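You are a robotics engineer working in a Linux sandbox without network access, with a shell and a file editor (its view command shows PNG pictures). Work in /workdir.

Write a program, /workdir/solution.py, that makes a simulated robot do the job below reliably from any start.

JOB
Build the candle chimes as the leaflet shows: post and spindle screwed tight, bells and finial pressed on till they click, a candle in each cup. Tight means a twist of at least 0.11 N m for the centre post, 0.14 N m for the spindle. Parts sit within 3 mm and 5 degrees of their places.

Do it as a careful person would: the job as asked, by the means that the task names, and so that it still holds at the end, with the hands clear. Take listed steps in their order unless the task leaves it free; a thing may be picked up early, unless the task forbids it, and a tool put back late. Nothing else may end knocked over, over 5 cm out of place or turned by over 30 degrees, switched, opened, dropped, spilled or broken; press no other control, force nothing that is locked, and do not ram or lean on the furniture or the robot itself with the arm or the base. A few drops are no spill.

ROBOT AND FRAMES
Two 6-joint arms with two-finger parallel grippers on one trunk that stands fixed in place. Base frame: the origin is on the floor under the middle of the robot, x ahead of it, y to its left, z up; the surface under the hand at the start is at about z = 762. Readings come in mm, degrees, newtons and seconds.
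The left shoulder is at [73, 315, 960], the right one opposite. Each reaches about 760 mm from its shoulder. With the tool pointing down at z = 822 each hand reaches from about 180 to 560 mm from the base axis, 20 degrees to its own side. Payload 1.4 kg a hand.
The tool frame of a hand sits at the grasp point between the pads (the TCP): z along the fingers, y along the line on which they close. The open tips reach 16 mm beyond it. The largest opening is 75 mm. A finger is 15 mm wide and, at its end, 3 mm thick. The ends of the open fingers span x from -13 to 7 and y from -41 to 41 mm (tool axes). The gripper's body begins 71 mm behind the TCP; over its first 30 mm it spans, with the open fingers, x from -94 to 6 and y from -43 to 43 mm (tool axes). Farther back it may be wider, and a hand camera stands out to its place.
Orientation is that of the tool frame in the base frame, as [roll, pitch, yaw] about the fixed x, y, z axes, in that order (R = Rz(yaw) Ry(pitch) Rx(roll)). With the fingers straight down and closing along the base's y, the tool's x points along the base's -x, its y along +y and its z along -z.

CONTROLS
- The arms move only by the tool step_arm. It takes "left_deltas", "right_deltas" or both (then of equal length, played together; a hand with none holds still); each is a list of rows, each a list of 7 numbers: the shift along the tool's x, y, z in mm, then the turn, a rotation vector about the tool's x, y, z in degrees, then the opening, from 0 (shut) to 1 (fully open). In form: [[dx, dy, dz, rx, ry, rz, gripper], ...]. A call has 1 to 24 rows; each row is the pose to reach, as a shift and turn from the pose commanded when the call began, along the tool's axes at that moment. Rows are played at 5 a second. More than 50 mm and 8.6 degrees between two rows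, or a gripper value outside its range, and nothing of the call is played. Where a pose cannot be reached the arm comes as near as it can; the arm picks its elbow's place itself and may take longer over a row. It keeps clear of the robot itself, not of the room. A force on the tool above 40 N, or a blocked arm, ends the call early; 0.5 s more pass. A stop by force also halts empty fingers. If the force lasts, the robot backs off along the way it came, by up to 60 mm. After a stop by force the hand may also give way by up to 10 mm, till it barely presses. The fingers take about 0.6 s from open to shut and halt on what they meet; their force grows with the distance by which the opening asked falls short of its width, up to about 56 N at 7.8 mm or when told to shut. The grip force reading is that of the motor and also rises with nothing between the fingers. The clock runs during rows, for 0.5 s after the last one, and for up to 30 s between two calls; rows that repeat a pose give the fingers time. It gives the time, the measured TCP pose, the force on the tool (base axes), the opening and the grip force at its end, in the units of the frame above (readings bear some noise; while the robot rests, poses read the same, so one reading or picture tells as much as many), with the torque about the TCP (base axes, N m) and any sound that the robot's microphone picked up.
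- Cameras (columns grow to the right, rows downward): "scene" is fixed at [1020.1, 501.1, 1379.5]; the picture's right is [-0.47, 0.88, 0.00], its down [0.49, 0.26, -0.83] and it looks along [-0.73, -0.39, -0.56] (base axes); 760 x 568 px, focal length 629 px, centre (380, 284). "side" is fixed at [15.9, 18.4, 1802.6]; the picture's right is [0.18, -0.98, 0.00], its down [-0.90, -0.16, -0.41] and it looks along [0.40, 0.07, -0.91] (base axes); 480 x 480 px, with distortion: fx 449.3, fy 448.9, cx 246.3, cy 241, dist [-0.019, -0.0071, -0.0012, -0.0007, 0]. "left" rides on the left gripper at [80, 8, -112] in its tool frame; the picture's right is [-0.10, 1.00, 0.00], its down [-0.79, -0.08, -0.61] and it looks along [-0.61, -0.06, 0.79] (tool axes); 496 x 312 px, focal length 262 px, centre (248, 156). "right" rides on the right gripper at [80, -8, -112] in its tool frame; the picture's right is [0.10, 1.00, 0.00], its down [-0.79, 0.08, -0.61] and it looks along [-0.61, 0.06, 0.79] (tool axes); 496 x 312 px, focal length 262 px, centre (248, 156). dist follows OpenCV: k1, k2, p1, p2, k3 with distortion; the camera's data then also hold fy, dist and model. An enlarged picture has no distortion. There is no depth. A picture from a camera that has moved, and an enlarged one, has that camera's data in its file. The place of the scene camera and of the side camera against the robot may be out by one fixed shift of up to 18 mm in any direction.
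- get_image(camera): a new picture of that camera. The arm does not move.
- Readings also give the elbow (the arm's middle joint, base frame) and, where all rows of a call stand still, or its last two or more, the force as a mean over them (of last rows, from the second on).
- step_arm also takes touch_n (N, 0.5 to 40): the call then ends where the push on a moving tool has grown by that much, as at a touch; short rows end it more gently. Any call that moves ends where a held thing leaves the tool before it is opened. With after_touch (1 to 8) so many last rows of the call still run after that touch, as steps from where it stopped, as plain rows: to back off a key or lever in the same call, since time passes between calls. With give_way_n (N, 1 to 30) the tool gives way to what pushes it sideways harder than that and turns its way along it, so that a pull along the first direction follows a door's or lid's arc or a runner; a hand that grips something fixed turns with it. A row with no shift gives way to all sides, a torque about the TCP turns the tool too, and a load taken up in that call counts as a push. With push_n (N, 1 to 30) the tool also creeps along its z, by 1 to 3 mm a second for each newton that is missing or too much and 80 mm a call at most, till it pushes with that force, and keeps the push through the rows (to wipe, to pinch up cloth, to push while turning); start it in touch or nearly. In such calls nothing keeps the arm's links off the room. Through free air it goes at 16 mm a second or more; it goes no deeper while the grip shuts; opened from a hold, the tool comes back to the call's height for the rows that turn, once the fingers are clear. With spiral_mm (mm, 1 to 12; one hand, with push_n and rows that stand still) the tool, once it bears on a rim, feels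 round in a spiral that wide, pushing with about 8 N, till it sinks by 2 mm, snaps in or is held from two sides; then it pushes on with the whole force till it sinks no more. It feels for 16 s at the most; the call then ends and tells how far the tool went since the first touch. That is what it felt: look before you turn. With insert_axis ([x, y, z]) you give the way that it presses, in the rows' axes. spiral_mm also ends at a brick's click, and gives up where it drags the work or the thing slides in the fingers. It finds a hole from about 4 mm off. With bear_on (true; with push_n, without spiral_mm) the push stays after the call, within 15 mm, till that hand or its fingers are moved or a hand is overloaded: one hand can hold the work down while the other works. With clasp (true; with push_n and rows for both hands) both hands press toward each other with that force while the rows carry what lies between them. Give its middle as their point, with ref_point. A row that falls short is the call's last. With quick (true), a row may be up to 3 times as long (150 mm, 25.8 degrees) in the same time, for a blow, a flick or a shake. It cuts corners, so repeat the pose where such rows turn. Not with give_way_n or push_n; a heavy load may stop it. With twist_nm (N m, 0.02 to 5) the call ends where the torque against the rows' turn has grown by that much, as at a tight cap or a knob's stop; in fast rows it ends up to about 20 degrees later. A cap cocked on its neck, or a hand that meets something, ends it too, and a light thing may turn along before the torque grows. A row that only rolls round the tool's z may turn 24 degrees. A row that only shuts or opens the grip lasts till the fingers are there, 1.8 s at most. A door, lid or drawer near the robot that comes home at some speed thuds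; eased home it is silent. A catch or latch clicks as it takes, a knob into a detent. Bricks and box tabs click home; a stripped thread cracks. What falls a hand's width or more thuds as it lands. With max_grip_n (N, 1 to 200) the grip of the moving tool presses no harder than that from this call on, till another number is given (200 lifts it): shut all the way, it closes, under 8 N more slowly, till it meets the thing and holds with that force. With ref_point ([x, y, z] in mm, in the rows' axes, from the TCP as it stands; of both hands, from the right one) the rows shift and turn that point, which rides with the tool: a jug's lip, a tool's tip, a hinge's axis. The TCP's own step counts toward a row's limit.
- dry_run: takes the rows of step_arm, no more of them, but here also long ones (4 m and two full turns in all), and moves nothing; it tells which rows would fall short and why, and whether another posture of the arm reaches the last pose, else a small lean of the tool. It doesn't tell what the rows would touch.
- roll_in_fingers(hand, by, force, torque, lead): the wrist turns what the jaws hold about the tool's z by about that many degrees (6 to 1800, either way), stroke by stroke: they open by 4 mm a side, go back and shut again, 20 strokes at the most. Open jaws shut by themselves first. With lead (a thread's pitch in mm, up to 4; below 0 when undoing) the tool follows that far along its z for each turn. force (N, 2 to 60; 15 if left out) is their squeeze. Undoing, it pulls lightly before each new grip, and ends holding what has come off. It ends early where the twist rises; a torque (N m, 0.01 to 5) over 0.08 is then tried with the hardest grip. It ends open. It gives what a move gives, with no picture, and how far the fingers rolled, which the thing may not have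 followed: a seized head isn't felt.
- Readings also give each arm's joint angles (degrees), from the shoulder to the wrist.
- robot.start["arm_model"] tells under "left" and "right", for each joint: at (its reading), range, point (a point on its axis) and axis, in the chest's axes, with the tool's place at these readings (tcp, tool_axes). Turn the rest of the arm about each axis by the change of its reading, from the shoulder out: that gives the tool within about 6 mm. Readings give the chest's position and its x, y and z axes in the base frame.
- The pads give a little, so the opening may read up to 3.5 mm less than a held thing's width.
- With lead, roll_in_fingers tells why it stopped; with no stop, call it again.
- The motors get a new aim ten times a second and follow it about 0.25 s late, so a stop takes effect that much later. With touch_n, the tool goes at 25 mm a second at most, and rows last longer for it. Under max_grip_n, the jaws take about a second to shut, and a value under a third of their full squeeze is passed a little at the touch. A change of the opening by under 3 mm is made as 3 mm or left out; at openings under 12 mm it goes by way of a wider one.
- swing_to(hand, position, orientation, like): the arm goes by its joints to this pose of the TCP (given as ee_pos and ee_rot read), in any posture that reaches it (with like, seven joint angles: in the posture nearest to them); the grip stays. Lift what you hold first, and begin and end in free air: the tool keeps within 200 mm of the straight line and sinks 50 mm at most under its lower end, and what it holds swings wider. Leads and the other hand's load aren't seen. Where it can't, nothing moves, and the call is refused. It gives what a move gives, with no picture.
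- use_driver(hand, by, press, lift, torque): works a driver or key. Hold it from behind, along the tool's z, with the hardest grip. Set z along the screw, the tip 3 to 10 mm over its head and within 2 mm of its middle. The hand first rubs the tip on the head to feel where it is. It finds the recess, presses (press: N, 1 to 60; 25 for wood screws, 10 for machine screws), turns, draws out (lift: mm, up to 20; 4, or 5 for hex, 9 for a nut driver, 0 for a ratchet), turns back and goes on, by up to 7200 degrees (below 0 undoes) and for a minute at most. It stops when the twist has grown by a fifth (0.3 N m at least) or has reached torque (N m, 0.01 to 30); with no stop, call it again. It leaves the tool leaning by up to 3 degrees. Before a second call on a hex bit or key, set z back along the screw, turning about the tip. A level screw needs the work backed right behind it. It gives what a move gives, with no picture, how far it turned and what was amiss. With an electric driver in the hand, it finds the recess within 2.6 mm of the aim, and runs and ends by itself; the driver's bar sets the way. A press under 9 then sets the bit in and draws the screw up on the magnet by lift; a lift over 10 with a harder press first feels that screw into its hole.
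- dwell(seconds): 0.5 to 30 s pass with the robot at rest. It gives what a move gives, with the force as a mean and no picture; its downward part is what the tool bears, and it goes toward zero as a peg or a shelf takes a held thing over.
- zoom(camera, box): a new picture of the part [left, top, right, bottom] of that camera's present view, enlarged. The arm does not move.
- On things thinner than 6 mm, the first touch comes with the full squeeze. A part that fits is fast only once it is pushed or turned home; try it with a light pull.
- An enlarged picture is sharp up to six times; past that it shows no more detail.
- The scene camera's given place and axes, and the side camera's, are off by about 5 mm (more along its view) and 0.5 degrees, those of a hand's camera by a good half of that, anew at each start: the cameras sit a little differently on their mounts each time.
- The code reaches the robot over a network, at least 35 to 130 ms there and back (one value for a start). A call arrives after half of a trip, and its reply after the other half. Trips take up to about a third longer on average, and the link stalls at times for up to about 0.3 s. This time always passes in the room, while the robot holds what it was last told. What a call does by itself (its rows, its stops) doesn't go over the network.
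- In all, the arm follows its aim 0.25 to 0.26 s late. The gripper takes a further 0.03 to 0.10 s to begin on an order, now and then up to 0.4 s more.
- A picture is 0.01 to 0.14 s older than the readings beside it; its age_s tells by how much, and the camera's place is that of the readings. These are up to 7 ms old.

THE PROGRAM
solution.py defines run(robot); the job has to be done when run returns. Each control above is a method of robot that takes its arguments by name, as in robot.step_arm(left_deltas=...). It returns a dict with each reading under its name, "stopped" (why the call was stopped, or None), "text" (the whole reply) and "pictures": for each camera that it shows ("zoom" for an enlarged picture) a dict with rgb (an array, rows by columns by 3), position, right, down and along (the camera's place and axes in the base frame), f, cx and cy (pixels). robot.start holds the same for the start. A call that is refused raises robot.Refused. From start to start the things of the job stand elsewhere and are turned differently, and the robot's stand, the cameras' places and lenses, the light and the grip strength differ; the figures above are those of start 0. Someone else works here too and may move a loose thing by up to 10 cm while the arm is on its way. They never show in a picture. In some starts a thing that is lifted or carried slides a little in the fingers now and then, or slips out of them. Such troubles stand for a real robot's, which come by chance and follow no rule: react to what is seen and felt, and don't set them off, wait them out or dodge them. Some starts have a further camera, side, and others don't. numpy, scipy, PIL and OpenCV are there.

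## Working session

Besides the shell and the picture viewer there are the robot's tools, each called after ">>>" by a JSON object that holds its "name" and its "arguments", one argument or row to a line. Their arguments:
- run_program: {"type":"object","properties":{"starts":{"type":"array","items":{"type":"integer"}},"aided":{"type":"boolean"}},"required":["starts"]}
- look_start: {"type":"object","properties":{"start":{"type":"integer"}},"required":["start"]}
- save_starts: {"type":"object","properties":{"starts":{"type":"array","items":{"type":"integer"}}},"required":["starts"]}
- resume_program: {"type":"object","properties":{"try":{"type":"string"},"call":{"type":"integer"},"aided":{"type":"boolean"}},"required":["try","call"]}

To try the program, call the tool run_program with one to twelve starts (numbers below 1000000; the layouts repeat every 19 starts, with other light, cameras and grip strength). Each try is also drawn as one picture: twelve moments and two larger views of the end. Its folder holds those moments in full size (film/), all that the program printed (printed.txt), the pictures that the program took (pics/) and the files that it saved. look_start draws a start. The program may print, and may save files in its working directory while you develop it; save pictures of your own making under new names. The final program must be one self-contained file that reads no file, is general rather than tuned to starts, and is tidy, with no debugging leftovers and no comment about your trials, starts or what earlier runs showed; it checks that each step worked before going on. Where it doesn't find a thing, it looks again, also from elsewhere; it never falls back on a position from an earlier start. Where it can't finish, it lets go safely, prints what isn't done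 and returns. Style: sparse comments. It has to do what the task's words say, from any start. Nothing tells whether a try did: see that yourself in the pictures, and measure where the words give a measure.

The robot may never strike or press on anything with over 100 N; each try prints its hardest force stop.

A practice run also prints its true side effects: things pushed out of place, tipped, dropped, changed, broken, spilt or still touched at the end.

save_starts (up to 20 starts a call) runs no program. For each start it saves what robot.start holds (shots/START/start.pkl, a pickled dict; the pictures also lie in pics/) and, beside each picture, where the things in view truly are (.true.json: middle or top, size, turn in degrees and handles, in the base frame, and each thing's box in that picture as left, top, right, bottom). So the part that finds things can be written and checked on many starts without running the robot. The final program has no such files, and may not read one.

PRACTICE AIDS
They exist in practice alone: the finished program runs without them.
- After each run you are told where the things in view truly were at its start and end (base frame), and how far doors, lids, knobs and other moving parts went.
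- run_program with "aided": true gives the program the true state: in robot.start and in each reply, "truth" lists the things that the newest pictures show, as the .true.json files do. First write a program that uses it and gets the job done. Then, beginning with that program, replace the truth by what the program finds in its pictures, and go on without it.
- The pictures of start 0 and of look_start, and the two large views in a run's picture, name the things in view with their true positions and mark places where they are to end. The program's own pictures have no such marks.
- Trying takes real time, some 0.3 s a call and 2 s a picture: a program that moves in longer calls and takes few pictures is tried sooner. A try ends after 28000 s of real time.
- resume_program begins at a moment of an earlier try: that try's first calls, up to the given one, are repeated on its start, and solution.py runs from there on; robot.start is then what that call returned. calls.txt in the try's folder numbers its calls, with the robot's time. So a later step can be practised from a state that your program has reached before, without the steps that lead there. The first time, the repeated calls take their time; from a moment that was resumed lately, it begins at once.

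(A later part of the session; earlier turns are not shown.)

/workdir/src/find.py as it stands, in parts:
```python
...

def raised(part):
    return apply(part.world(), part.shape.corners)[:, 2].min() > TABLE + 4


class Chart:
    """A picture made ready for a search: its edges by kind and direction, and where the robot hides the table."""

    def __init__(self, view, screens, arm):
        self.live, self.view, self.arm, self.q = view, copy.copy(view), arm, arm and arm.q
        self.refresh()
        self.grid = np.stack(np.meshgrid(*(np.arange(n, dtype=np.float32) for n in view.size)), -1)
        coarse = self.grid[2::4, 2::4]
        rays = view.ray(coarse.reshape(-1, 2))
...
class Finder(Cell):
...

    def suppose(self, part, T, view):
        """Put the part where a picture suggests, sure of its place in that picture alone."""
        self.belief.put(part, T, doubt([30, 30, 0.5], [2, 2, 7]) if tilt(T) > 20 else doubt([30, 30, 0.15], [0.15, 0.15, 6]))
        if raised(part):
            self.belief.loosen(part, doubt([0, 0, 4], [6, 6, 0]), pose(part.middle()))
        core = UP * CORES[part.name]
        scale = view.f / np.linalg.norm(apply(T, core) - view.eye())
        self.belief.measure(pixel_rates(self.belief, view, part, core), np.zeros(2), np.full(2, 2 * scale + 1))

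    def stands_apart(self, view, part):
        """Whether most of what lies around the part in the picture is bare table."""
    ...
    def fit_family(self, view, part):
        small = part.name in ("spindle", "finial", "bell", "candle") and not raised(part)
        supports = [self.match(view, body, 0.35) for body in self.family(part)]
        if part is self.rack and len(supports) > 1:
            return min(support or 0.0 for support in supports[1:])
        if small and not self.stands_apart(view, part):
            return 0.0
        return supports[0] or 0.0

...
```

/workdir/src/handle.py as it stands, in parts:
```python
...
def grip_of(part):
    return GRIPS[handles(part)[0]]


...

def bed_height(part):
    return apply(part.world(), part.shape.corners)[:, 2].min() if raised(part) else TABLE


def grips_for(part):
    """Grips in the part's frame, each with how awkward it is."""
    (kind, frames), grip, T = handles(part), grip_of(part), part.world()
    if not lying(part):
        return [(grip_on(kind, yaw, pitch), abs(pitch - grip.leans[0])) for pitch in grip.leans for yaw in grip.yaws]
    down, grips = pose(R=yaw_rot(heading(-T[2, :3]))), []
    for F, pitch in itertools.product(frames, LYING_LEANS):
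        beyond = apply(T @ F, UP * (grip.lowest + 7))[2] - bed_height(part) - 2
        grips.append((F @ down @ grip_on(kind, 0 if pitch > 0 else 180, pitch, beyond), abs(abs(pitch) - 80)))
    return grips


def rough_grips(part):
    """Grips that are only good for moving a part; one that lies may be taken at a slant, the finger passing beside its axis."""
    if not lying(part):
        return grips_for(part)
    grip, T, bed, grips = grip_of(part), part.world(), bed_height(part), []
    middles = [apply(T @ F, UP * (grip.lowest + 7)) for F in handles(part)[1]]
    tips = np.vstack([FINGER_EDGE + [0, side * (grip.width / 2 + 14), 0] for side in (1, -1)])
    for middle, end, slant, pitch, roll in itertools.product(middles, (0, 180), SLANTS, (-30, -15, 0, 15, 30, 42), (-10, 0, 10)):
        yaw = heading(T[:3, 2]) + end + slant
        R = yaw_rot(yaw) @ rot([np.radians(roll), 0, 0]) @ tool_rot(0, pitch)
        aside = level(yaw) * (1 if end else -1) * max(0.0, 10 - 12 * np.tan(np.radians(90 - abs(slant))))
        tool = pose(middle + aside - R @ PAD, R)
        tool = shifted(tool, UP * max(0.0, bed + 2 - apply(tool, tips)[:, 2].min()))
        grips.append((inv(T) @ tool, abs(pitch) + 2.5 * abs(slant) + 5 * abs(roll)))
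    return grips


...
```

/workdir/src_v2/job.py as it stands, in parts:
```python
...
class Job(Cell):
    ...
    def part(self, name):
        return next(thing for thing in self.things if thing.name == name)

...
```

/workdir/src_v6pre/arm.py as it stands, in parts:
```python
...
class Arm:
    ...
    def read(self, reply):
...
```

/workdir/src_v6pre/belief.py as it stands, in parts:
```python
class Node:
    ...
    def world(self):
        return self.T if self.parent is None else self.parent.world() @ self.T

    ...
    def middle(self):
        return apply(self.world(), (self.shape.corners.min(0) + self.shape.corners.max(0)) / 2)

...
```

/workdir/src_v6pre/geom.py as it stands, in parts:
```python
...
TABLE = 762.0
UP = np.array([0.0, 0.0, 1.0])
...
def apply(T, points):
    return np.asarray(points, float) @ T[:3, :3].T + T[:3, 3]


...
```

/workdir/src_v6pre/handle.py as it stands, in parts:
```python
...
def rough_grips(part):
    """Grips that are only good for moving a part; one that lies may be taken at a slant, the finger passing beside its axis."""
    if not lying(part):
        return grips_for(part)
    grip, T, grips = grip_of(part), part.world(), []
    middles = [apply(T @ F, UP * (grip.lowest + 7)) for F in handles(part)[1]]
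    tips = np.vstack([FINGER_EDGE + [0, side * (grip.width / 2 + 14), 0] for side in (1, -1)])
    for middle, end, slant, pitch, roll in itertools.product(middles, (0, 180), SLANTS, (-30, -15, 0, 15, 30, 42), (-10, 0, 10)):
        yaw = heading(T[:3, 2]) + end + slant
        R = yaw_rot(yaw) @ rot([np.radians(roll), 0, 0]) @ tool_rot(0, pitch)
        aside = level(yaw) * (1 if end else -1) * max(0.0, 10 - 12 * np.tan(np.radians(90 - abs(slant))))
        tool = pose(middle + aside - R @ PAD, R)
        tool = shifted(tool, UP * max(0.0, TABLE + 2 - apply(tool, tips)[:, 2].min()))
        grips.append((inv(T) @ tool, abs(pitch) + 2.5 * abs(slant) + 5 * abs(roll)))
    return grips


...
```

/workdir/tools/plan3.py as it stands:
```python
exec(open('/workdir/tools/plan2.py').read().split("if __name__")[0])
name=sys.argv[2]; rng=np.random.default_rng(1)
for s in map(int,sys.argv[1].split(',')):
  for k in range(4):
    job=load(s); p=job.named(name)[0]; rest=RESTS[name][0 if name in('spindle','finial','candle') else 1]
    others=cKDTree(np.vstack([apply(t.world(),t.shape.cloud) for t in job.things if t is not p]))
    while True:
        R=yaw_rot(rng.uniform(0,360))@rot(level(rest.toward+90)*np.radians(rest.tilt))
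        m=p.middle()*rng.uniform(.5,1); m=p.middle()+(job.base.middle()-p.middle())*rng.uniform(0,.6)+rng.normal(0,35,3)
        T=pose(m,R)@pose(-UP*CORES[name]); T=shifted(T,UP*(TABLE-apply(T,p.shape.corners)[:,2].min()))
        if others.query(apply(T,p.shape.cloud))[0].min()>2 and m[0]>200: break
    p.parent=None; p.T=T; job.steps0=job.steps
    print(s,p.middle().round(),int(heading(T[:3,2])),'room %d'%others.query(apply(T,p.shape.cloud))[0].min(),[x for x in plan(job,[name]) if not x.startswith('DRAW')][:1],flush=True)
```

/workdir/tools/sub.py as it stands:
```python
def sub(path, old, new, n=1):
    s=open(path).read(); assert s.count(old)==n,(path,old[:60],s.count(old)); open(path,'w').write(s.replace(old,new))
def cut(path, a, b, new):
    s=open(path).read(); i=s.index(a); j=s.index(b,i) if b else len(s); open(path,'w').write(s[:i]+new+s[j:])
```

>>> {"name": "run_program", "arguments": {
  "starts": [57,58,60,61,62,63,64,65]
}}

```text
start 57: the program ran to its end; ended at 993 s after 748 calls; force stops 0; side effects: none; picture: runs/031_start57/film.png
truly, at the start (base frame, mm): chime base middle [395.0, 82.0, 779.0], turned 172.0 degrees; chime candle middle [421.0, 399.0, 818.0], turned -74.0 degrees; chime candle middle [433.0, 356.0, 818.0], turned -74.0 degrees; chime candle middle [446.0, 312.0, 818.0], turned -74.0 degrees; chime candle middle [459.0, 269.0, 818.0], turned -74.0 degrees; bell arm middle [316.0, -45.0, 775.0], turned 3.0 degrees; vane wheel middle [454.0, -249.0, 806.0], turned 93.0 degrees; centre post middle [447.0, -90.0, 830.0], turned -113.0 degrees; spindle middle [296.0, -197.0, 773.0], turned -92.0 degrees; bell middle [277.0, 417.0, 777.0], turned 88.0 degrees; bell middle [247.0, 166.0, 777.0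], turned 32.0 degrees; flame finial middle [379.0, 467.0, 771.0], turned -7.0 degrees; candle rack middle [440.0, 334.0, 775.0], turned -74.0 degrees; leaflet middle [661.0, 81.0, 895.0], turned -107.0 degrees
truly, at the end (base frame, mm): chime base middle [395.0, 82.0, 779.0], turned 172.0 degrees; chime candle middle [362.0, 127.0, 822.0], turned 51.0 degrees; chime candle middle [440.0, 115.0, 822.0], turned -70.0 degrees; chime candle middle [351.0, 49.0, 822.0], turned -108.0 degrees; chime candle middle [428.0, 37.0, 822.0], turned -109.0 degrees; bell arm middle [396.0, 83.0, 912.0], turned -8.0 degrees; vane wheel middle [454.0, -249.0, 806.0], turned 93.0 degrees; centre post middle [395.0, 82.0, 853.0], turned -100.0 degrees; spindle middle [399.0, 29.0, 782.0], turned 153.0 degrees; bell middle [277.0, 417.0, 777.0], turned 88.0 degrees; bell middle [247.0, 166.0, 777.0], turned 32.0 degrees; flame finial middle [379.0, 467.0, 771.0], turned -7.0 degrees; candle rack middle [438.0, 333.0, 775.0], turned -74.0 degrees; travel candle middle [20.0, -520.0, 758.0], turned -168.0 degrees; tea light box middle [30.0, -620.0, 757.0], turned 178.0 degrees; votive box middle [-85.0, -520.0, 761.0], turned 176.0 degrees
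stopped no way to take the spindle

start 58: the program ran to its end; ended at 1796 s after 1337 calls; force stops 0; side effects: none; picture: runs/031_start58/film.png
truly, at the start (base frame, mm): chime base middle [400.0, 21.0, 779.0], turned -92.0 degrees; chime candle middle [501.0, 319.0, 818.0], turned -92.0 degrees; chime candle middle [499.0, 274.0, 818.0], turned -92.0 degrees; chime candle middle [497.0, 229.0, 818.0], turned -92.0 degrees; chime candle middle [496.0, 184.0, 818.0], turned -92.0 degrees; bell arm middle [357.0, -153.0, 775.0], turned -18.0 degrees; vane wheel middle [446.0, -346.0, 806.0], turned -31.0 degrees; centre post middle [493.0, -93.0, 830.0], turned -87.0 degrees; spindle middle [227.0, -21.0, 773.0], turned 29.0 degrees; bell middle [219.0, 76.0, 777.0], turned 162.0 degrees; bell middle [413.0, 172.0, 777.0], turned 134.0 degrees; flame finial middle [545.0, 387.0, 771.0], turned 54.0 degrees; candle rack middle [498.0, 252.0, 775.0], turned -92.0 degrees; flapjack middle [523.0, 694.0, 779.0], turned -171.0 degrees; leaflet middle [679.0, 35.0, 895.0], turned -86.0 degrees; flapjack middle [556.0, 700.0, 779.0], turned -171.0 degrees
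truly, at the end (base frame, mm): chime base middle [400.0, 21.0, 779.0], turned -94.0 degrees; chime candle middle [363.0, 62.0, 822.0], turned -135.0 degrees; chime candle middle [441.0, 57.0, 822.0], turned -135.0 degrees; chime candle middle [356.0, -17.0, 822.0], turned -129.0 degrees; chime candle middle [436.0, -20.0, 822.0], turned -113.0 degrees; bell arm middle [400.0, 21.0, 912.0], turned 176.0 degrees; vane wheel middle [400.0, 21.0, 963.0], turned -100.0 degrees; centre post middle [400.0, 21.0, 853.0], turned 3.0 degrees; spindle middle [400.0, 21.0, 951.0], turned -177.0 degrees; bell middle [458.0, 18.0, 921.0], turned -121.0 degrees; bell middle [342.0, 25.0, 921.0], turned 106.0 degrees; flame finial middle [400.0, 20.0, 1018.0], turned 123.0 degrees; travel candle middle [20.0, -620.0, 758.0], turned -168.0 degrees; candle rack middle [496.0, 252.0, 775.0], turned -92.0 degrees; flapjack middle [523.0, 694.0, 779.0], turned -171.0 degrees; tea light box middle [30.0, -720.0, 757.0], turned 178.0 degrees

start 60: the program ran to its end; ended at 1607 s after 1196 calls; force stops 0; side effects: none; picture: runs/031_start60/film.png
truly, at the start (base frame, mm): chime base middle [348.0, 30.0, 779.0], turned -79.0 degrees; chime candle middle [375.0, 436.0, 818.0], turned -87.0 degrees; chime candle middle [378.0, 391.0, 818.0], turned -87.0 degrees; chime candle middle [380.0, 346.0, 818.0], turned -87.0 degrees; chime candle middle [383.0, 301.0, 818.0], turned -87.0 degrees; bell arm middle [198.0, -165.0, 775.0], turned -104.0 degrees; vane wheel middle [316.0, -227.0, 806.0], turned -100.0 degrees; centre post middle [345.0, -113.0, 830.0], turned -64.0 degrees; spindle middle [340.0, 198.0, 773.0], turned 75.0 degrees; bell middle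 [558.0, 354.0, 777.0], turned -163.0 degrees; bell middle [290.0, 421.0, 777.0], turned 144.0 degrees; flame finial middle [246.0, 209.0, 771.0], turned -2.0 degrees; candle rack middle [379.0, 369.0, 775.0], turned -87.0 degrees; leaflet middle [607.0, 50.0, 895.0], turned -77.0 degrees; flapjack middle [473.0, 794.0, 779.0], turned -171.0 degrees
truly, at the end (base frame, mm): chime base middle [348.0, 31.0, 779.0], turned -80.0 degrees; chime candle middle [303.0, 62.0, 822.0], turned 110.0 degrees; chime candle middle [379.0, 76.0, 822.0], turned -7.0 degrees; chime candle middle [315.0, -15.0, 822.0], turned 152.0 degrees; chime candle middle [394.0, -1.0, 822.0], turned 79.0 degrees; bell arm middle [348.0, 30.0, 912.0], turned -169.0 degrees; vane wheel middle [348.0, 30.0, 963.0], turned -123.0 degrees; centre post middle [348.0, 31.0, 853.0], turned -61.0 degrees; spindle middle [348.0, 31.0, 951.0], turned 75.0 degrees; bell middle [405.0, 41.0, 921.0], turned 143.0 degrees; bell middle [322.0, 120.0, 773.0], turned -147.0 degrees; flame finial middle [348.0, 30.0, 1018.0], turned 128.0 degrees; candle rack middle [378.0, 368.0, 775.0], turned -87.0 degrees; travel candle middle [-30.0, -520.0, 758.0], turned -168.0 degrees; tea light box middle [-20.0, -620.0, 757.0], turned 178.0 degrees; flapjack middle [473.0, 794.0, 779.0], turned -171.0 degrees

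start 61: the program ran to its end; ended at 1620 s after 1204 calls; force stops 0; side effects: none; picture: runs/031_start61/film.png
truly, at the start (base frame, mm): chime base middle [303.0, 36.0, 779.0], turned -99.0 degrees; chime candle middle [453.0, 273.0, 818.0], turned -90.0 degrees; chime candle middle [453.0, 228.0, 818.0], turned -90.0 degrees; chime candle middle [453.0, 183.0, 818.0], turned -90.0 degrees; chime candle middle [453.0, 138.0, 818.0], turned -90.0 degrees; bell arm middle [268.0, -178.0, 775.0], turned 147.0 degrees; vane wheel middle [273.0, -310.0, 806.0], turned -86.0 degrees; centre post middle [490.0, -121.0, 830.0], turned -93.0 degrees; spindle middle [458.0, -40.0, 773.0], turned 125.0 degrees; bell middle [362.0, 233.0, 777.0], turned -156.0 degrees; bell middle [482.0, 64.0, 777.0], turned -26.0 degrees; flame finial middle [239.0, 182.0, 771.0], turned 54.0 degrees; candle rack middle [453.0, 206.0, 775.0], turned -90.0 degrees; leaflet middle [646.0, -168.0, 895.0], turned -83.0 degrees
truly, at the end (base frame, mm): chime base middle [303.0, 37.0, 779.0], turned -100.0 degrees; chime candle middle [271.0, 82.0, 822.0], turned -70.0 degrees; chime candle middle [349.0, 69.0, 822.0], turned -30.0 degrees; chime candle middle [256.0, 4.0, 822.0], turned -137.0 degrees; chime candle middle [335.0, -8.0, 822.0], turned -129.0 degrees; bell arm middle [303.0, 37.0, 912.0], turned -10.0 degrees; vane wheel middle [303.0, 37.0, 963.0], turned -63.0 degrees; centre post middle [303.0, 37.0, 853.0], turned -66.0 degrees; spindle middle [303.0, 37.0, 951.0], turned 127.0 degrees; bell middle [361.0, 27.0, 921.0], turned -137.0 degrees; bell middle [322.0, 209.0, 773.0], turned 95.0 degrees; flame finial middle [303.0, 37.0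, 1018.0], turned 155.0 degrees; travel candle middle [20.0, -620.0, 758.0], turned -168.0 degrees; candle rack middle [450.0, 207.0, 775.0], turned -90.0 degrees; tea light box middle [30.0, -720.0, 757.0], turned 178.0 degrees; flapjack middle [523.0, 694.0, 779.0], turned -170.0 degrees

start 62: the program ran to its end; ended at 883 s after 613 calls; force stops 0; side effects: none; picture: runs/031_start62/film.png
truly, at the start (base frame, mm): chime base middle [403.0, 50.0, 779.0], turned 25.0 degrees; chime candle middle [479.0, 355.0, 818.0], turned -89.0 degrees; chime candle middle [480.0, 310.0, 818.0], turned -89.0 degrees; chime candle middle [481.0, 265.0, 818.0], turned -89.0 degrees; chime candle middle [482.0, 220.0, 818.0], turned -89.0 degrees; bell arm middle [382.0, -106.0, 775.0], turned -17.0 degrees; vane wheel middle [401.0, -260.0, 806.0], turned -66.0 degrees; centre post middle [522.0, -109.0, 830.0], turned -97.0 degrees; spindle middle [567.0, -155.0, 773.0], turned 154.0 degrees; bell middle [393.0, 235.0, 777.0], turned 107.0 degrees; bell middle [374.0, 465.0, 777.0], turned 50.0 degrees; flame finial middle [595.0, 325.0, 771.0], turned 84.0 degrees; candle rack middle [480.0, 287.0, 775.0], turned -89.0 degrees
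truly, at the end (base frame, mm): chime base middle [403.0, 51.0, 779.0], turned 24.0 degrees; chime candle middle [422.0, 103.0, 822.0], turned -56.0 degrees; chime candle middle [351.0, 70.0, 822.0], turned -115.0 degrees; chime candle middle [455.0, 30.0, 822.0], turned -116.0 degrees; chime candle middle [380.0, -4.0, 822.0], turned -178.0 degrees; bell arm middle [376.0, 28.0, 785.0], turned -9.0 degrees; vane wheel middle [401.0, -260.0, 806.0], turned -66.0 degrees; centre post middle [403.0, 51.0, 853.0], turned -70.0 degrees; spindle middle [567.0, -155.0, 773.0], turned 154.0 degrees; bell middle [393.0, 235.0, 777.0], turned 107.0 degrees; bell middle [374.0, 465.0, 777.0], turned 50.0 degrees; flame finial middle [595.0, 325.0, 771.0], turned 84.0 degrees; travel candle middle [70.0, -570.0, 758.0], turned -168.0 degrees; tea light box middle [80.0, -670.0, 757.0], turned 178.0 degrees; candle rack middle [478.0, 287.0, 775.0], turned -89.0 degrees; votive box middle [-35.0, -570.0, 761.0], turned 176.0 degrees
stopped no way to take the arm

start 63: the program ran to its end; ended at 2000 s after 1523 calls; force stops 0; side effects: none; picture: runs/031_start63/film.png
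truly, at the start (base frame, mm): chime base middle [362.0, 102.0, 779.0], turned -32.0 degrees; chime candle middle [489.0, 429.0, 818.0], turned -74.0 degrees; chime candle middle [501.0, 385.0, 818.0], turned -74.0 degrees; chime candle middle [514.0, 342.0, 818.0], turned -74.0 degrees; chime candle middle [526.0, 299.0, 818.0], turned -74.0 degrees; bell arm middle [310.0, -207.0, 775.0], turned -85.0 degrees; vane wheel middle [446.0, -169.0, 806.0], turned -82.0 degrees; centre post middle [418.0, -45.0, 830.0], turned -114.0 degrees; spindle middle [281.0, -82.0, 773.0], turned -10.0 degrees; bell middle [286.0, 350.0, 777.0], turned -62.0 degrees; bell middle [349.0, 395.0, 777.0], turned -99.0 degrees; flame finial middle [339.0, 269.0, 771.0], turned 139.0 degrees; candle rack middle [507.0, 364.0, 775.0], turned -74.0 degrees
truly, at the end (base frame, mm): chime base middle [358.0, 109.0, 779.0], turned -38.0 degrees; chime candle middle [351.0, 164.0, 822.0], turned 113.0 degrees; chime candle middle [413.0, 116.0, 822.0], turned -61.0 degrees; chime candle middle [303.0, 102.0, 822.0], turned -174.0 degrees; chime candle middle [364.0, 53.0, 822.0], turned -150.0 degrees; bell arm middle [357.0, 109.0, 912.0], turned 140.0 degrees; vane wheel middle [358.0, 109.0, 963.0], turned -75.0 degrees; centre post middle [358.0, 109.0, 853.0], turned -120.0 degrees; spindle middle [358.0, 109.0, 951.0], turned 174.0 degrees; bell middle [402.0, 72.0, 921.0], turned 156.0 degrees; bell middle [312.0, 146.0, 921.0], turned -72.0 degrees; flame finial middle [358.0, 109.0, 1018.0], turned 158.0 degrees; tea light box middle [30.0, -620.0, 757.0], turned 178.0 degrees; candle rack middle [507.0, 364.0, 775.0], turned -73.0 degrees; votive box middle [-85.0, -520.0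, 761.0], turned 176.0 degrees; matchbox middle [-85.0, -620.0, 749.0], turned -174.0 degrees

start 64: the program ran to its end; ended at 2601 s after 1867 calls; force stops 0; side effects: none; picture: runs/031_start64/film.png
truly, at the start (base frame, mm): chime base middle [383.0, -45.0, 779.0], turned -5.0 degrees; chime candle middle [577.0, 272.0, 818.0], turned -91.0 degrees; chime candle middle [576.0, 227.0, 818.0], turned -91.0 degrees; chime candle middle [575.0, 182.0, 818.0], turned -91.0 degrees; chime candle middle [575.0, 137.0, 818.0], turned -91.0 degrees; bell arm middle [546.0, -56.0, 775.0], turned -110.0 degrees; vane wheel middle [461.0, -310.0, 806.0], turned -136.0 degrees; centre post middle [500.0, -190.0, 830.0], turned -93.0 degrees; spindle middle [333.0, -175.0, 773.0], turned -52.0 degrees; bell middle [451.0, 284.0, 777.0], turned 46.0 degrees; bell middle [387.0, 134.0, 777.0], turned 99.0 degrees; flame finial middle [391.0, 305.0, 771.0], turned 49.0 degrees; travel candle middle [70.0, -620.0, 758.0], turned -168.0 degrees; tea light box middle [80.0, -720.0, 757.0], turned 178.0 degrees; votive box middle [-35.0, -620.0, 761.0], turned 176.0 degrees
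truly, at the end (base frame, mm): chime base middle [383.0, -45.0, 779.0], turned -6.0 degrees; chime candle middle [426.0, -10.0, 822.0], turned -49.0 degrees; chime candle middle [348.0, -2.0, 822.0], turned -125.0 degrees; chime candle middle [419.0, -88.0, 822.0], turned -83.0 degrees; chime candle middle [341.0, -80.0, 822.0], turned -105.0 degrees; bell arm middle [383.0, -44.0, 912.0], turned -89.0 degrees; vane wheel middle [383.0, -44.0, 963.0], turned -106.0 degrees; centre post middle [383.0, -44.0, 853.0], turned 159.0 degrees; spindle middle [383.0, -44.0, 951.0], turned -163.0 degrees; bell middle [383.0, 14.0, 921.0], turned 20.0 degrees; bell middle [374.0, 8.0, 794.0], turned 82.0 degrees; flame finial middle [383.0, -44.0, 1018.0], turned 124.0 degrees; travel candle middle [70.0, -620.0, 758.0], turned -168.0 degrees; tea light box middle [80.0, -720.0, 757.0], turned 178.0 degrees; votive box middle [-35.0, -620.0, 761.0], turned 176.0 degrees

start 65: the program ran to its end; ended at 1562 s after 1258 calls; force stops 0; side effects: none; picture: runs/031_start65/film.png
truly, at the start (base frame, mm): chime base middle [414.0, 86.0, 779.0], turned 144.0 degrees; chime candle middle [461.0, 418.0, 818.0], turned -76.0 degrees; chime candle middle [472.0, 374.0, 818.0], turned -76.0 degrees; chime candle middle [483.0, 331.0, 818.0], turned -76.0 degrees; chime candle middle [494.0, 287.0, 818.0], turned -76.0 degrees; bell arm middle [287.0, -198.0, 775.0], turned 67.0 degrees; vane wheel middle [463.0, -157.0, 806.0], turned -167.0 degrees; centre post middle [308.0, -67.0, 830.0], turned -105.0 degrees; spindle middle [248.0, -1.0, 773.0], turned -127.0 degrees; bell middle [351.0, 501.0, 777.0], turned -30.0 degrees; bell middle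 [363.0, 233.0, 777.0], turned -151.0 degrees; flame finial middle [245.0, 478.0, 771.0], turned -137.0 degrees; candle rack middle [478.0, 352.0, 775.0], turned -76.0 degrees; leaflet middle [657.0, 82.0, 895.0], turned -89.0 degrees
truly, at the end (base frame, mm): chime base middle [414.0, 86.0, 779.0], turned 143.0 degrees; chime candle middle [406.0, 142.0, 822.0], turned 33.0 degrees; chime candle middle [359.0, 79.0, 822.0], turned -149.0 degrees; chime candle middle [469.0, 95.0, 822.0], turned -88.0 degrees; chime candle middle [422.0, 31.0, 822.0], turned -147.0 degrees; bell arm middle [414.0, 86.0, 912.0], turned 142.0 degrees; vane wheel middle [413.0, 86.0, 963.0], turned 144.0 degrees; centre post middle [414.0, 86.0, 853.0], turned -59.0 degrees; spindle middle [414.0, 86.0, 951.0], turned 146.0 degrees; bell middle [392.0, 80.0, 783.0], turned -37.0 degrees; bell middle [460.0, 51.0, 921.0], turned -170.0 degrees; flame finial middle [413.0, 86.0, 1018.0], turned 159.0 degrees; candle rack middle [475.0, 352.0, 775.0], turned -76.0 degrees; tea light box middle [30.0, -620.0, 757.0], turned 178.0 degrees; matchbox middle [-85.0, -620.0, 749.0], turned -174.0 degrees
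```

```bash
cd /workdir; for s in 57 58 60 61 62 63 64 65; do echo == $s; grep -E "^TROUBLE|DROP|GAVE|CRASH|confirm.*True" runs/031_start$s/log.txt | sed -n '/DROP/,$p' | sed -E 's/ base \[.*//; s/ (command|l|check|close|take|verify|approach|review|enter|put_aside):[0-9]+ <.*/ \1/' | cut -c1-90; done
```

```text
== 57
DROP spindle from [372.3  25.3 952.6]
TROUBLE Slipped('dropped') t612 #495 l
 confirm spindle True [425.3  27.6 780.5] 
TROUBLE Lost("the spindle isn't where it was") t776 #621 check
 confirm spindle True [449.1  37.4 780.3] 
TROUBLE Trouble('no way to take the spindle') t932 #730 take
TROUBLE Trouble('no way to take the spindle') t943 #733 take
TROUBLE Trouble('no way to take the spindle') t953 #736 take
TROUBLE Trouble('no way to take the spindle') t962 #739 take
TROUBLE Trouble('no way to take the spindle') t972 #742 take
GAVE UP Trouble('no way to take the spindle') spindle screwed tight #745 
== 58
DROP post from [445.2 -43.1 912.2]
TROUBLE Slipped('dropped') t284 #169 l
 confirm post True [ 492.6 -120.1  773.1] 
DROP candle from [491.2 176.9 871. ]
TROUBLE Slipped('dropped') t595 #369 l
DROP candle from [492.1 229.3 868.5]
TROUBLE Slipped('dropped') t651 #426 l
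 confirm candle True [548.8 237.8 769.1] 
DROP candle from [498.  270.7 872.5]
TROUBLE Slipped('dropped') t825 #581 l
DROP arm from [378.  -40.3 927.7]
TROUBLE Slipped('dropped') t926 #681 l
 confirm arm True [362.9 -65.5 775.2] 
DROP wheel from [ 435.3 -345.2  859.2]
TROUBLE Slipped('dropped') t1605 #1158 l
 confirm wheel True [ 385.9 -318.   806.9] 
== 60
DROP candle from [348.9  80.7 907.5]
TROUBLE Slipped('dropped') t413 #263 l
 confirm candle True [380.6 132.9 764.8] 
DROP candle from [380.  391.9 871.5]
TROUBLE Slipped('dropped') t628 #457 l
DROP spindle from [339.8  72.8 982.5]
TROUBLE Slipped('dropped') t830 #659 l
 confirm spindle True [330.6 109.1 773.5] 
DROP bell from [329.  115.  846.7]
TROUBLE Slipped('dropped') t1296 #968 l
 confirm bell True [320.2 114.  773.5] 
TROUBLE Trouble('no way to take the bell') t1306 #977 take
TROUBLE Trouble('no way to take the bell') t1317 #979 take
TROUBLE Trouble('no way to take the bell') t1327 #981 take
TROUBLE Trouble('no way to take the bell') t1336 #983 take
TROUBLE Trouble('no way to take the bell') t1346 #985 take
TROUBLE Trouble('no way to take the bell') t1355 #987 take
TROUBLE Trouble('no way to take the bell') t1364 #989 take
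GAVE UP Trouble('no way to take the bell') bell 2 pressed on #991 
DROP wheel from [ 302.9 -228.4  852.5]
TROUBLE Slipped('dropped') t1445 #1052 l
 confirm wheel True [ 302.9 -171.   806.9] 
== 61
DROP arm from [287.6 -30.6 914.3]
TROUBLE Slipped('dropped') t591 #466 l
 confirm arm True [279.4 -28.6 783.8] 
DROP spindle from [355.1   3.2 977. ]
TROUBLE Slipped('dropped') t878 #670 l
 confirm spindle True [347.7  -0.8 773. ] 
TROUBLE Lost("the bell isn't where it was") t1290 #940 check
 confirm bell True [280.1 186.9 777. ] 
DROP bell from [379.   47.6 968.1]
TROUBLE Slipped('dropped') t1383 #1019 l
 confirm bell True [321.6 209.1 773.3] 
TROUBLE Trouble('no way to take the bell') t1390 #1027 take
TROUBLE Trouble('no way to take the bell') t1401 #1030 take
TROUBLE Trouble('no way to take the bell') t1410 #1033 take
TROUBLE Trouble('no way to take the bell') t1418 #1036 take
TROUBLE Trouble('no way to take the bell') t1427 #1039 take
TROUBLE Trouble('no way to take the bell') t1436 #1042 take
TROUBLE Trouble('no way to take the bell') t1445 #1045 take
GAVE UP Trouble('no way to take the bell') bell 2 pressed on #1048 
== 62
DROP candle from [491.5 268.4 874.5]
TROUBLE Slipped('dropped') t473 #339 l
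DROP arm from [389.9  -3.7 910.8]
TROUBLE Slipped('dropped') t621 #494 l
 confirm arm True [376.2  26.9 785.1] 
TROUBLE Trouble('no way to take the arm') t810 #589 take
TROUBLE Trouble('no way to take the arm') t821 #592 take
TROUBLE Trouble('no way to take the arm') t829 #595 take
TROUBLE Trouble('no way to take the arm') t838 #598 take
TROUBLE Trouble('no way to take the arm') t846 #601 take
TROUBLE Trouble('no way to take the arm') t855 #604 take
TROUBLE Trouble('no way to take the arm') t864 #607 take
GAVE UP Trouble('no way to take the arm') bell arm on the post #610 
== 63
DROP post from [392.3  35.7 891.7]
TROUBLE Slipped('dropped') t114 #71 l
DROP candle from [518.1 363.2 949.8]
TROUBLE Slipped('dropped') t477 #326 l
 confirm candle True [465.5 325.2 766.6] 
DROP candle from [413.3 182.6 889.5]
TROUBLE Slipped('dropped') t581 #414 l
 confirm candle True [414.2 182.2 812. ] 
DROP candle from [398.7 171.2 915.2]
TROUBLE Slipped('dropped') t664 #499 l
 confirm candle True [427.8 223.4 768. ] 
DROP arm from [360.9  38.3 972.3]
TROUBLE Slipped('dropped') t800 #622 l
 confirm arm True [355.9  38.9 785.5] 
TROUBLE Lost("the arm isn't where it was") t1075 #783 close
 confirm arm True [494.1 173.7 775.2] 
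DROP bell from [365.6 197.1 898.9]
TROUBLE Slipped('dropped') t1560 #1100 l
 confirm bell True [453.3 258.9 777. ] 
DROP bell from [344.1 192.  956.9]
TROUBLE Slipped('dropped') t1643 #1176 l
 confirm bell True [493.6 153.2 773.4] 
TROUBLE Trouble('the fingers missed the bell') t1676 #1212 close
TROUBLE Lost("the bell isn't where it was") t1700 #1237 close
 confirm bell True [491.  101.4 777. ] 
== 64
DROP post from [ 430.  -117.8  890.6]
TROUBLE Slipped('dropped') t107 #67 l
TROUBLE Slipped('the post has slipped') t115 #73 command
 confirm post True [ 489.  -127.4  773.3] 
DROP candle from [402.3  -5.  923.1]
TROUBLE Slipped('dropped') t602 #444 l
 confirm candle True [439.   39.3 766.5] 
TROUBLE Lost("the candle isn't where it was") t636 #471 check
 confirm candle True [439.6  40.6 765.9] 
TROUBLE Lost("the candle isn't where it was") t669 #496 check
 confirm candle True [438.7  38.8 767.7] 
TROUBLE Lost("the candle isn't where it was") t702 #521 check
 confirm candle True [432.4  31.4 767.3] 
TROUBLE Lost("the candle isn't where it was") t735 #548 check
 confirm candle True [438.1  38.4 767.9] 
TROUBLE Lost("the candle isn't where it was") t769 #577 check
 confirm candle True [438.3  38.9 765.9] 
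TROUBLE Lost("the candle isn't where it was") t806 #604 check
 confirm candle True [434.4  34.4 767.7] 
TROUBLE Lost("the candle isn't where it was") t840 #631 check
 confirm candle True [439.6  40.3 767.7] 
GAVE UP Lost("the candle isn't where it was") candle 4 in its cup #657 
 confirm arm True [537.4  28.7 775.2] 
TROUBLE Trouble('the arm lies otherwise') t891 #670 check
TROUBLE Lost("the candle isn't where it was") t901 #683 review
 confirm candle True [440.4  42.  765.6] 
TROUBLE Lost("the candle isn't where it was") t942 #710 check
 confirm candle True [435.2  34.6 768.4] 
TROUBLE Lost("the candle isn't where it was") t976 #736 check
 confirm candle True [438.9  39.6 765.7] 
TROUBLE Lost("the candle isn't where it was") t1012 #761 check
 confirm candle True [435.6  35.5 773.6] 
TROUBLE Lost("the candle isn't where it was") t1041 #784 check
 confirm candle True [438.3  38.8 766.3] 
TROUBLE Lost("the candle isn't where it was") t1074 #808 check
 confirm candle True [440.4  41.6 766.6] 
TROUBLE Lost("the candle isn't where it was") t1109 #832 check
 confirm candle True [436.2  36.1 766.3] 
TROUBLE Lost("the candle isn't where it was") t1143 #858 check
 confirm candle True [439.2  40.3 766.2] 
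TROUBLE Lost("the candle isn't where it was") t1180 #883 check
 confirm candle True [439.2  40.3 767. ] 
GAVE UP Lost("the candle isn't where it was") candle 4 in its cup #907 
TROUBLE Lost("the candle isn't where it was") t1279 #974 review
 confirm candle True [412.2   3.  812. ] 
DROP bell from [379.8  30.1 964.4]
TROUBLE Slipped('dropped') t1872 #1366 l
 confirm bell True [375.5   1.3 779.4] 
TROUBLE Trouble('no way to take the bell') t2028 #1476 take
TROUBLE Trouble('no way to take the bell') t2038 #1479 take
TROUBLE Trouble('no way to take the bell') t2047 #1482 take
TROUBLE Trouble('no way to take the bell') t2057 #1485 take
TROUBLE Trouble('no way to take the bell') t2066 #1488 take
TROUBLE Trouble('no way to take the bell') t2075 #1491 take
TROUBLE Trouble('no way to take the bell') t2082 #1494 take
GAVE UP Trouble('no way to take the bell') bell 2 pressed on #1497 
DROP wheel from [ 456.4 -312.5  857.2]
TROUBLE Slipped('dropped') t2151 #1550 l
 confirm wheel True [ 472.1 -316.2  806.5] 
TROUBLE Lost("the bell isn't where it was") t2217 #1616 review
 confirm bell True [368.7  -5.5 780.1] 
TROUBLE Trouble('no way to take the bell') t2440 #1750 take
TROUBLE Trouble('no way to take the bell') t2447 #1752 take
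TROUBLE Trouble('no way to take the bell') t2454 #1754 take
TROUBLE Trouble('no way to take the bell') t2460 #1756 take
TROUBLE Trouble('no way to take the bell') t2466 #1758 take
TROUBLE Trouble('no way to take the bell') t2472 #1760 take
TROUBLE Trouble('no way to take the bell') t2478 #1762 take
GAVE UP Trouble('no way to take the bell') bell 2 pressed on #1764 
== 65
DROP spindle from [347.2  54.7 903.6]
TROUBLE Slipped('dropped') t607 #496 l
 confirm spindle True [206.    1.4 772.4] 
TROUBLE Lost("the wheel isn't where it was") t665 #555 review
 confirm wheel True [477.6 -86.2 806.5] 
DROP bell from [405.6 145.1 950.1]
TROUBLE Slipped('dropped') t1028 #783 l
 confirm bell True [398.   87.1 779.9] 
TROUBLE Trouble('no way to take the bell') t1160 #901 take
TROUBLE Trouble('no way to take the bell') t1169 #903 take
TROUBLE Trouble('no way to take the bell') t1177 #905 take
TROUBLE Trouble('no way to take the bell') t1185 #907 take
TROUBLE Trouble('no way to take the bell') t1193 #909 take
TROUBLE Trouble('no way to take the bell') t1202 #911 take
TROUBLE Trouble('no way to take the bell') t1210 #913 take
GAVE UP Trouble('no way to take the bell') bell 1 pressed on #915 
DROP wheel from [478.8 -83.6 853.1]
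TROUBLE Slipped('dropped') t1337 #1029 l
 confirm wheel True [435.9 -49.4 806.9] 
```

```bash
cd /workdir && export OMP_NUM_THREADS=1 OPENBLAS_NUM_THREADS=1 && (timeout 280 python3 tools/plan3.py 1,3,8 bell > /tmp/a1.txt 2>&1 & timeout 280 python3 tools/plan3.py 4,9,14 bell > /tmp/a2.txt 2>&1; wait); cat /tmp/a1.txt /tmp/a2.txt; grep -n -A45 "DROP bell from \[344" runs/031_start63/log.txt | grep -E "OPTION|TROUBLE|op[0-9]" | tail -12 | cut -c1-170
```

```text
1 [289.  58. 773.] -62 room 24 ['bell NONE turn(70) 69r lean 14/117 slant 0 roll 0 stand 46 to [240. 133.] (7s)']
1 [270.  71. 773.] 118 room 37 ['bell 56r lean 19/118 turn(59) 75r lean 0/118 slant 0 roll 0 stand 10 to [246. 113.] (6s)']
1 [291. 101. 773.] 73 room 36 ['bell 77l lean 32/73']
1 [265.  66. 773.] -13 room 41 ['bell NONE turn(60) 63r lean 0/166 slant 0 roll 0 stand 5 to [273. 100.] (7s)']
3 [560. 290. 773.] -169 room 38 ['bell NONE turn(32) 65l lean 17/10 slant 3 roll -10 stand 179 to [484. 371.] (4s)']
3 [505. 250. 773.] 93 room 10 ['bell 79l lean 32/93']
3 [439. 216. 773.] -64 room 29 ['bell NONE turn(24) 70l lean 0/-64 slant 0 roll 0 stand 172 to [482. 400.] (5s)']
3 [459. 136. 773.] 29 room 22 ['bell NONE turn(19) 64l lean 30/29 slant 0 roll 0 stand 157 to [277. 286.] (5s)']
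8 [354. 329. 773.] 2 room 68 ['bell 48l lean 19/2 turn(64) 79l lean 0/2 slant 0 roll 0 stand 94 to [326. 331.] (5s)']
8 [407. 302. 773.] -129 room 43 ['bell NONE turn(52) 70l lean 15/50 slant 0 roll 0 stand 135 to [360. 337.] (4s)']
8 [393. 484. 773.] 152 room 47 ['bell 73l lean 32/152']
8 [381. 381. 773.] -41 room 64 ['bell 52l lean 19/-41 turn(53) 78l lean 0/-41 slant 0 roll 0 stand 142 to [359. 367.] (5s)']
4 [435.  51. 773.] -62 room 35 ['bell 68r lean 19/-62']
4 [470.  61. 773.] 118 room 33 ['bell NONE turn(0) NONE (5s)']
4 [393.  98. 773.] 73 room 9 ['bell NONE turn(0) NONE (5s)']
4 [413.  60. 773.] -13 room 13 ['bell NONE turn(0) NONE (5s)']
9 [473. 100. 773.] 41 room 42 ['bell NONE turn(35) 73l lean 0/41 slant 0 roll 0 stand 164 to [501.  99.] (4s)']
9 [403. 113. 773.] -169 room 50 ['bell NONE turn(48) 70r lean 29/10 slant 0 roll 0 stand 82 to [326. 219.] (5s)']
9 [404. 110. 773.] 93 room 38 ['bell 59l lean 19/93 turn(46) 69l lean 29/-86 slant 0 roll 0 stand 178 to [435. 139.] (5s)']
9 [372.  97. 773.] -64 room 32 ['bell NONE turn(43) 66l lean 17/-64 slant 3 roll -9 stand 159 to [322. 123.] (6s)']
14 [376. 150. 773.] 29 room 38 ['bell 76l lean 19/29']
14 [331. 230. 773.] 2 room 24 ['bell 78l lean 19/2']
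14 [386. 211. 773.] -129 room 6 ['bell 74l lean 20/-129']
14 [362. 360. 773.] 152 room 72 ['bell NONE turn(37) 74l lean 14/-27 slant 0 roll 0 stand 79 to [362. 364.] (4s)']
1508-  #1176 t1643 hand=left > 340.6 189.5 975.9 F-1,-1,-0 M-0.03 op0.0 sq37   
1509-TROUBLE Slipped('dropped') t1643 #1176 l:2422 <take:1808 <bring:1925 <press_on:2139 <perform:2220 <build:2245 
1510-  #1177 t1644 L3 0.0mm 0.0d g0 > 340.6 189.5 975.9 F-0,-0,1 M-0.05 op0.0 sq37   
1511-  #1178 t1645 L2 0.0mm 0.0d g36 > 340.6 189.6 975.9 F0,-0,0 M0.01 op36.0 sq0   
1512-  #1179 t1647 L4 28.0mm 0.4d g36 > 340.2 189.8 1003.5 F-2,2,-0 M0.02 op36.0 sq0   
1513-  #1180 t1648 L4 28.0mm 0.2d g36 > 338.9 190.4 1032.5 F-1,1,-2 M0.00 op36.0 sq0   
1514-  #1181 t1649 R3 1.4mm 0.2d g37 > 248.0 -471.1 982.5 F1,0,1 M-0.01 op36.8 sq0   
1534-  #1190 t1656 L8 99.0mm 45.9d g36 > 367.8 281.8 990.2 F3,-1,2 M0.06 op36.0 sq0   
1543- OPTION cpu0: 53 left [('lean 32 toward -259', array([491. , 166.8, 779.7])), ('lean 78 toward -0', array([402.7,  71.9, 933.5]))] 
1545- OPTION cpu2: 67 left [('lean 30 toward -79', array([491.1, 166.3, 780.8])), ('lean 30 toward -79', array([ 318.1, -162. ,  780.8]))] 
1548-  #1201 t1664 L1 0.0mm 0.0d g38 > 370.3 281.6 988.4 F-0,-0,0 M-0.01 op39.2 sq0   
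1549-  #1202 t1668 L14 233.4mm 82.7d g38 > 489.9 165.9 823.4 F2,0,-0 M0.03 op39.2 sq0   
```

```bash
cd /workdir && cat > /tmp/e.py <<'E'
exec(open('/workdir/tools/sub.py').read())
F,H,J='/workdir/src/find.py','/workdir/src/handle.py','/workdir/src/job.py'
cut(H,'def bed_height','def grips_for','''def bed_height(part, point):
    """The height of what a lying part rests on, under this point of its axis."""
    underside = point[2] - grip_of(part).width / 2
    return underside if underside > TABLE + 4 else TABLE


''')
sub(H,"""        beyond = apply(T @ F, UP * (grip.lowest + 7))[2] - bed_height(part) - 2
""","""        middle = apply(T @ F, UP * (grip.lowest + 7))
        beyond = middle[2] - bed_height(part, middle) - 2
""")
sub(H,"max(0.0, bed + 2 - apply(tool, tips)[:, 2].min())","max(0.0, bed_height(part, middle) + 2 - apply(tool, tips)[:, 2].min())")
sub(H,"grip, T, bed, grips = grip_of(part), part.world(), bed_height(part), []","grip, T, grips = grip_of(part), part.world(), []")
cut(F,'def raised(part)','class Chart:','')
sub(F,"        if raised(part):\n","        if self.propped(part):\n")
sub(F,"    def suppose(self, part, T, view):",'''    def propped(self, part):
        """Whether the part may have fallen onto the base or the rack, wholly or with one end."""
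        beds = [apply(bed.world(), bed.shape.cloud) for bed in (self.base, self.rack) if bed in self.things and self.area]
        if not beds or part in (self.base, self.rack):
            return False
        return cKDTree(np.vstack(beds)[:, :2]).query(apply(part.world(), part.shape.cloud)[:, :2])[0].min() < 4

    def suppose(self, part, T, view):''')
sub(F,"""        small = part.name in ("spindle", "finial", "bell", "candle") and not raised(part)
""","""        on_table = apply(part.world(), part.shape.corners)[:, 2].min() < TABLE + 4
""")
sub(F,"if small and not self.stands_apart(view, part):",'if part.name in ("spindle", "finial", "bell", "candle") and on_table and not self.stands_apart(view, part):')
E
python3 /tmp/e.py; grep -n "raised" src/*.py; ./mk.sh dev.py exp/cfg.py; sed -n '/DROP spindle/,/GAVE/p' runs/031_start57/log.txt | grep -E "confirm|OPTION|TROUBLE|@.*spin|BELIEF" | cut -c1-140 | grep -v False | tail -32 | head -24
```

```text
src/cell.py:208:        """The pose raised by this height, and leaning away from the shoulder if the arm needs that to reach it."""
src/handle.py:82:    """How far a grip must be raised for the fingertips to be well over the part."""
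   @705 left: spin 27/2.0 spin 23/2.2 spin 25/7.1 
   @706 left: spin 15/3.3 
   @709 left: spin 10/5.4 spin 11/1.7 
   @710 left: spin 18/3.9 spin 39/3.5 spin 26/0.8 
   @711 left: spin 34!3/10.0 
   @715 right: spin 10/5.5 spin 7/4.3 spin 7/2.1 
   @720 right: spin 25/5.1 spin 14/3.7 spin 20/5.0 
   @730 left: spin 66/9.3 spin 37/3.2 spin 49/1.9 
 confirm spindle True [449.1  37.4 780.3] 
BELIEF base 395,84,778 y-8 t0; leaflet 664,84,894 y-106 t0; rack 438,335,775 y106 t0; candle 428,39,822 y70 t0; candle 351,51,821 y71 t0; ca
 OPTION cpu0: None 
 OPTION cpu3: None 
TROUBLE Trouble('no way to take the spindle') t932 #730 take:1807 <bring:1925 <start_thread:2034 <screw_on:2149 <perform:2220 <build:2245 
BELIEF base 395,84,778 y-8 t0; leaflet 664,84,894 y-106 t0; rack 438,335,775 y106 t0; candle 428,39,822 y70 t0; candle 351,51,821 y71 t0; ca
 OPTION cpu0: None 
 OPTION cpu3: None 
TROUBLE Trouble('no way to take the spindle') t943 #733 take:1807 <bring:1925 <start_thread:2034 <screw_on:2149 <perform:2220 <build:2245 
BELIEF base 395,84,778 y-8 t0; leaflet 664,84,894 y-106 t0; rack 438,335,775 y106 t0; candle 428,39,822 y70 t0; candle 351,51,821 y71 t0; ca
 OPTION cpu0: None 
 OPTION cpu3: None 
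TROUBLE Trouble('no way to take the spindle') t953 #736 take:1807 <bring:1925 <start_thread:2034 <screw_on:2149 <perform:2220 <build:2245 
BELIEF base 395,84,778 y-8 t0; leaflet 664,84,894 y-106 t0; rack 438,335,775 y106 t0; candle 428,39,822 y70 t0; candle 351,51,821 y71 t0; ca
 OPTION cpu0: None 
 OPTION cpu3: None 
```

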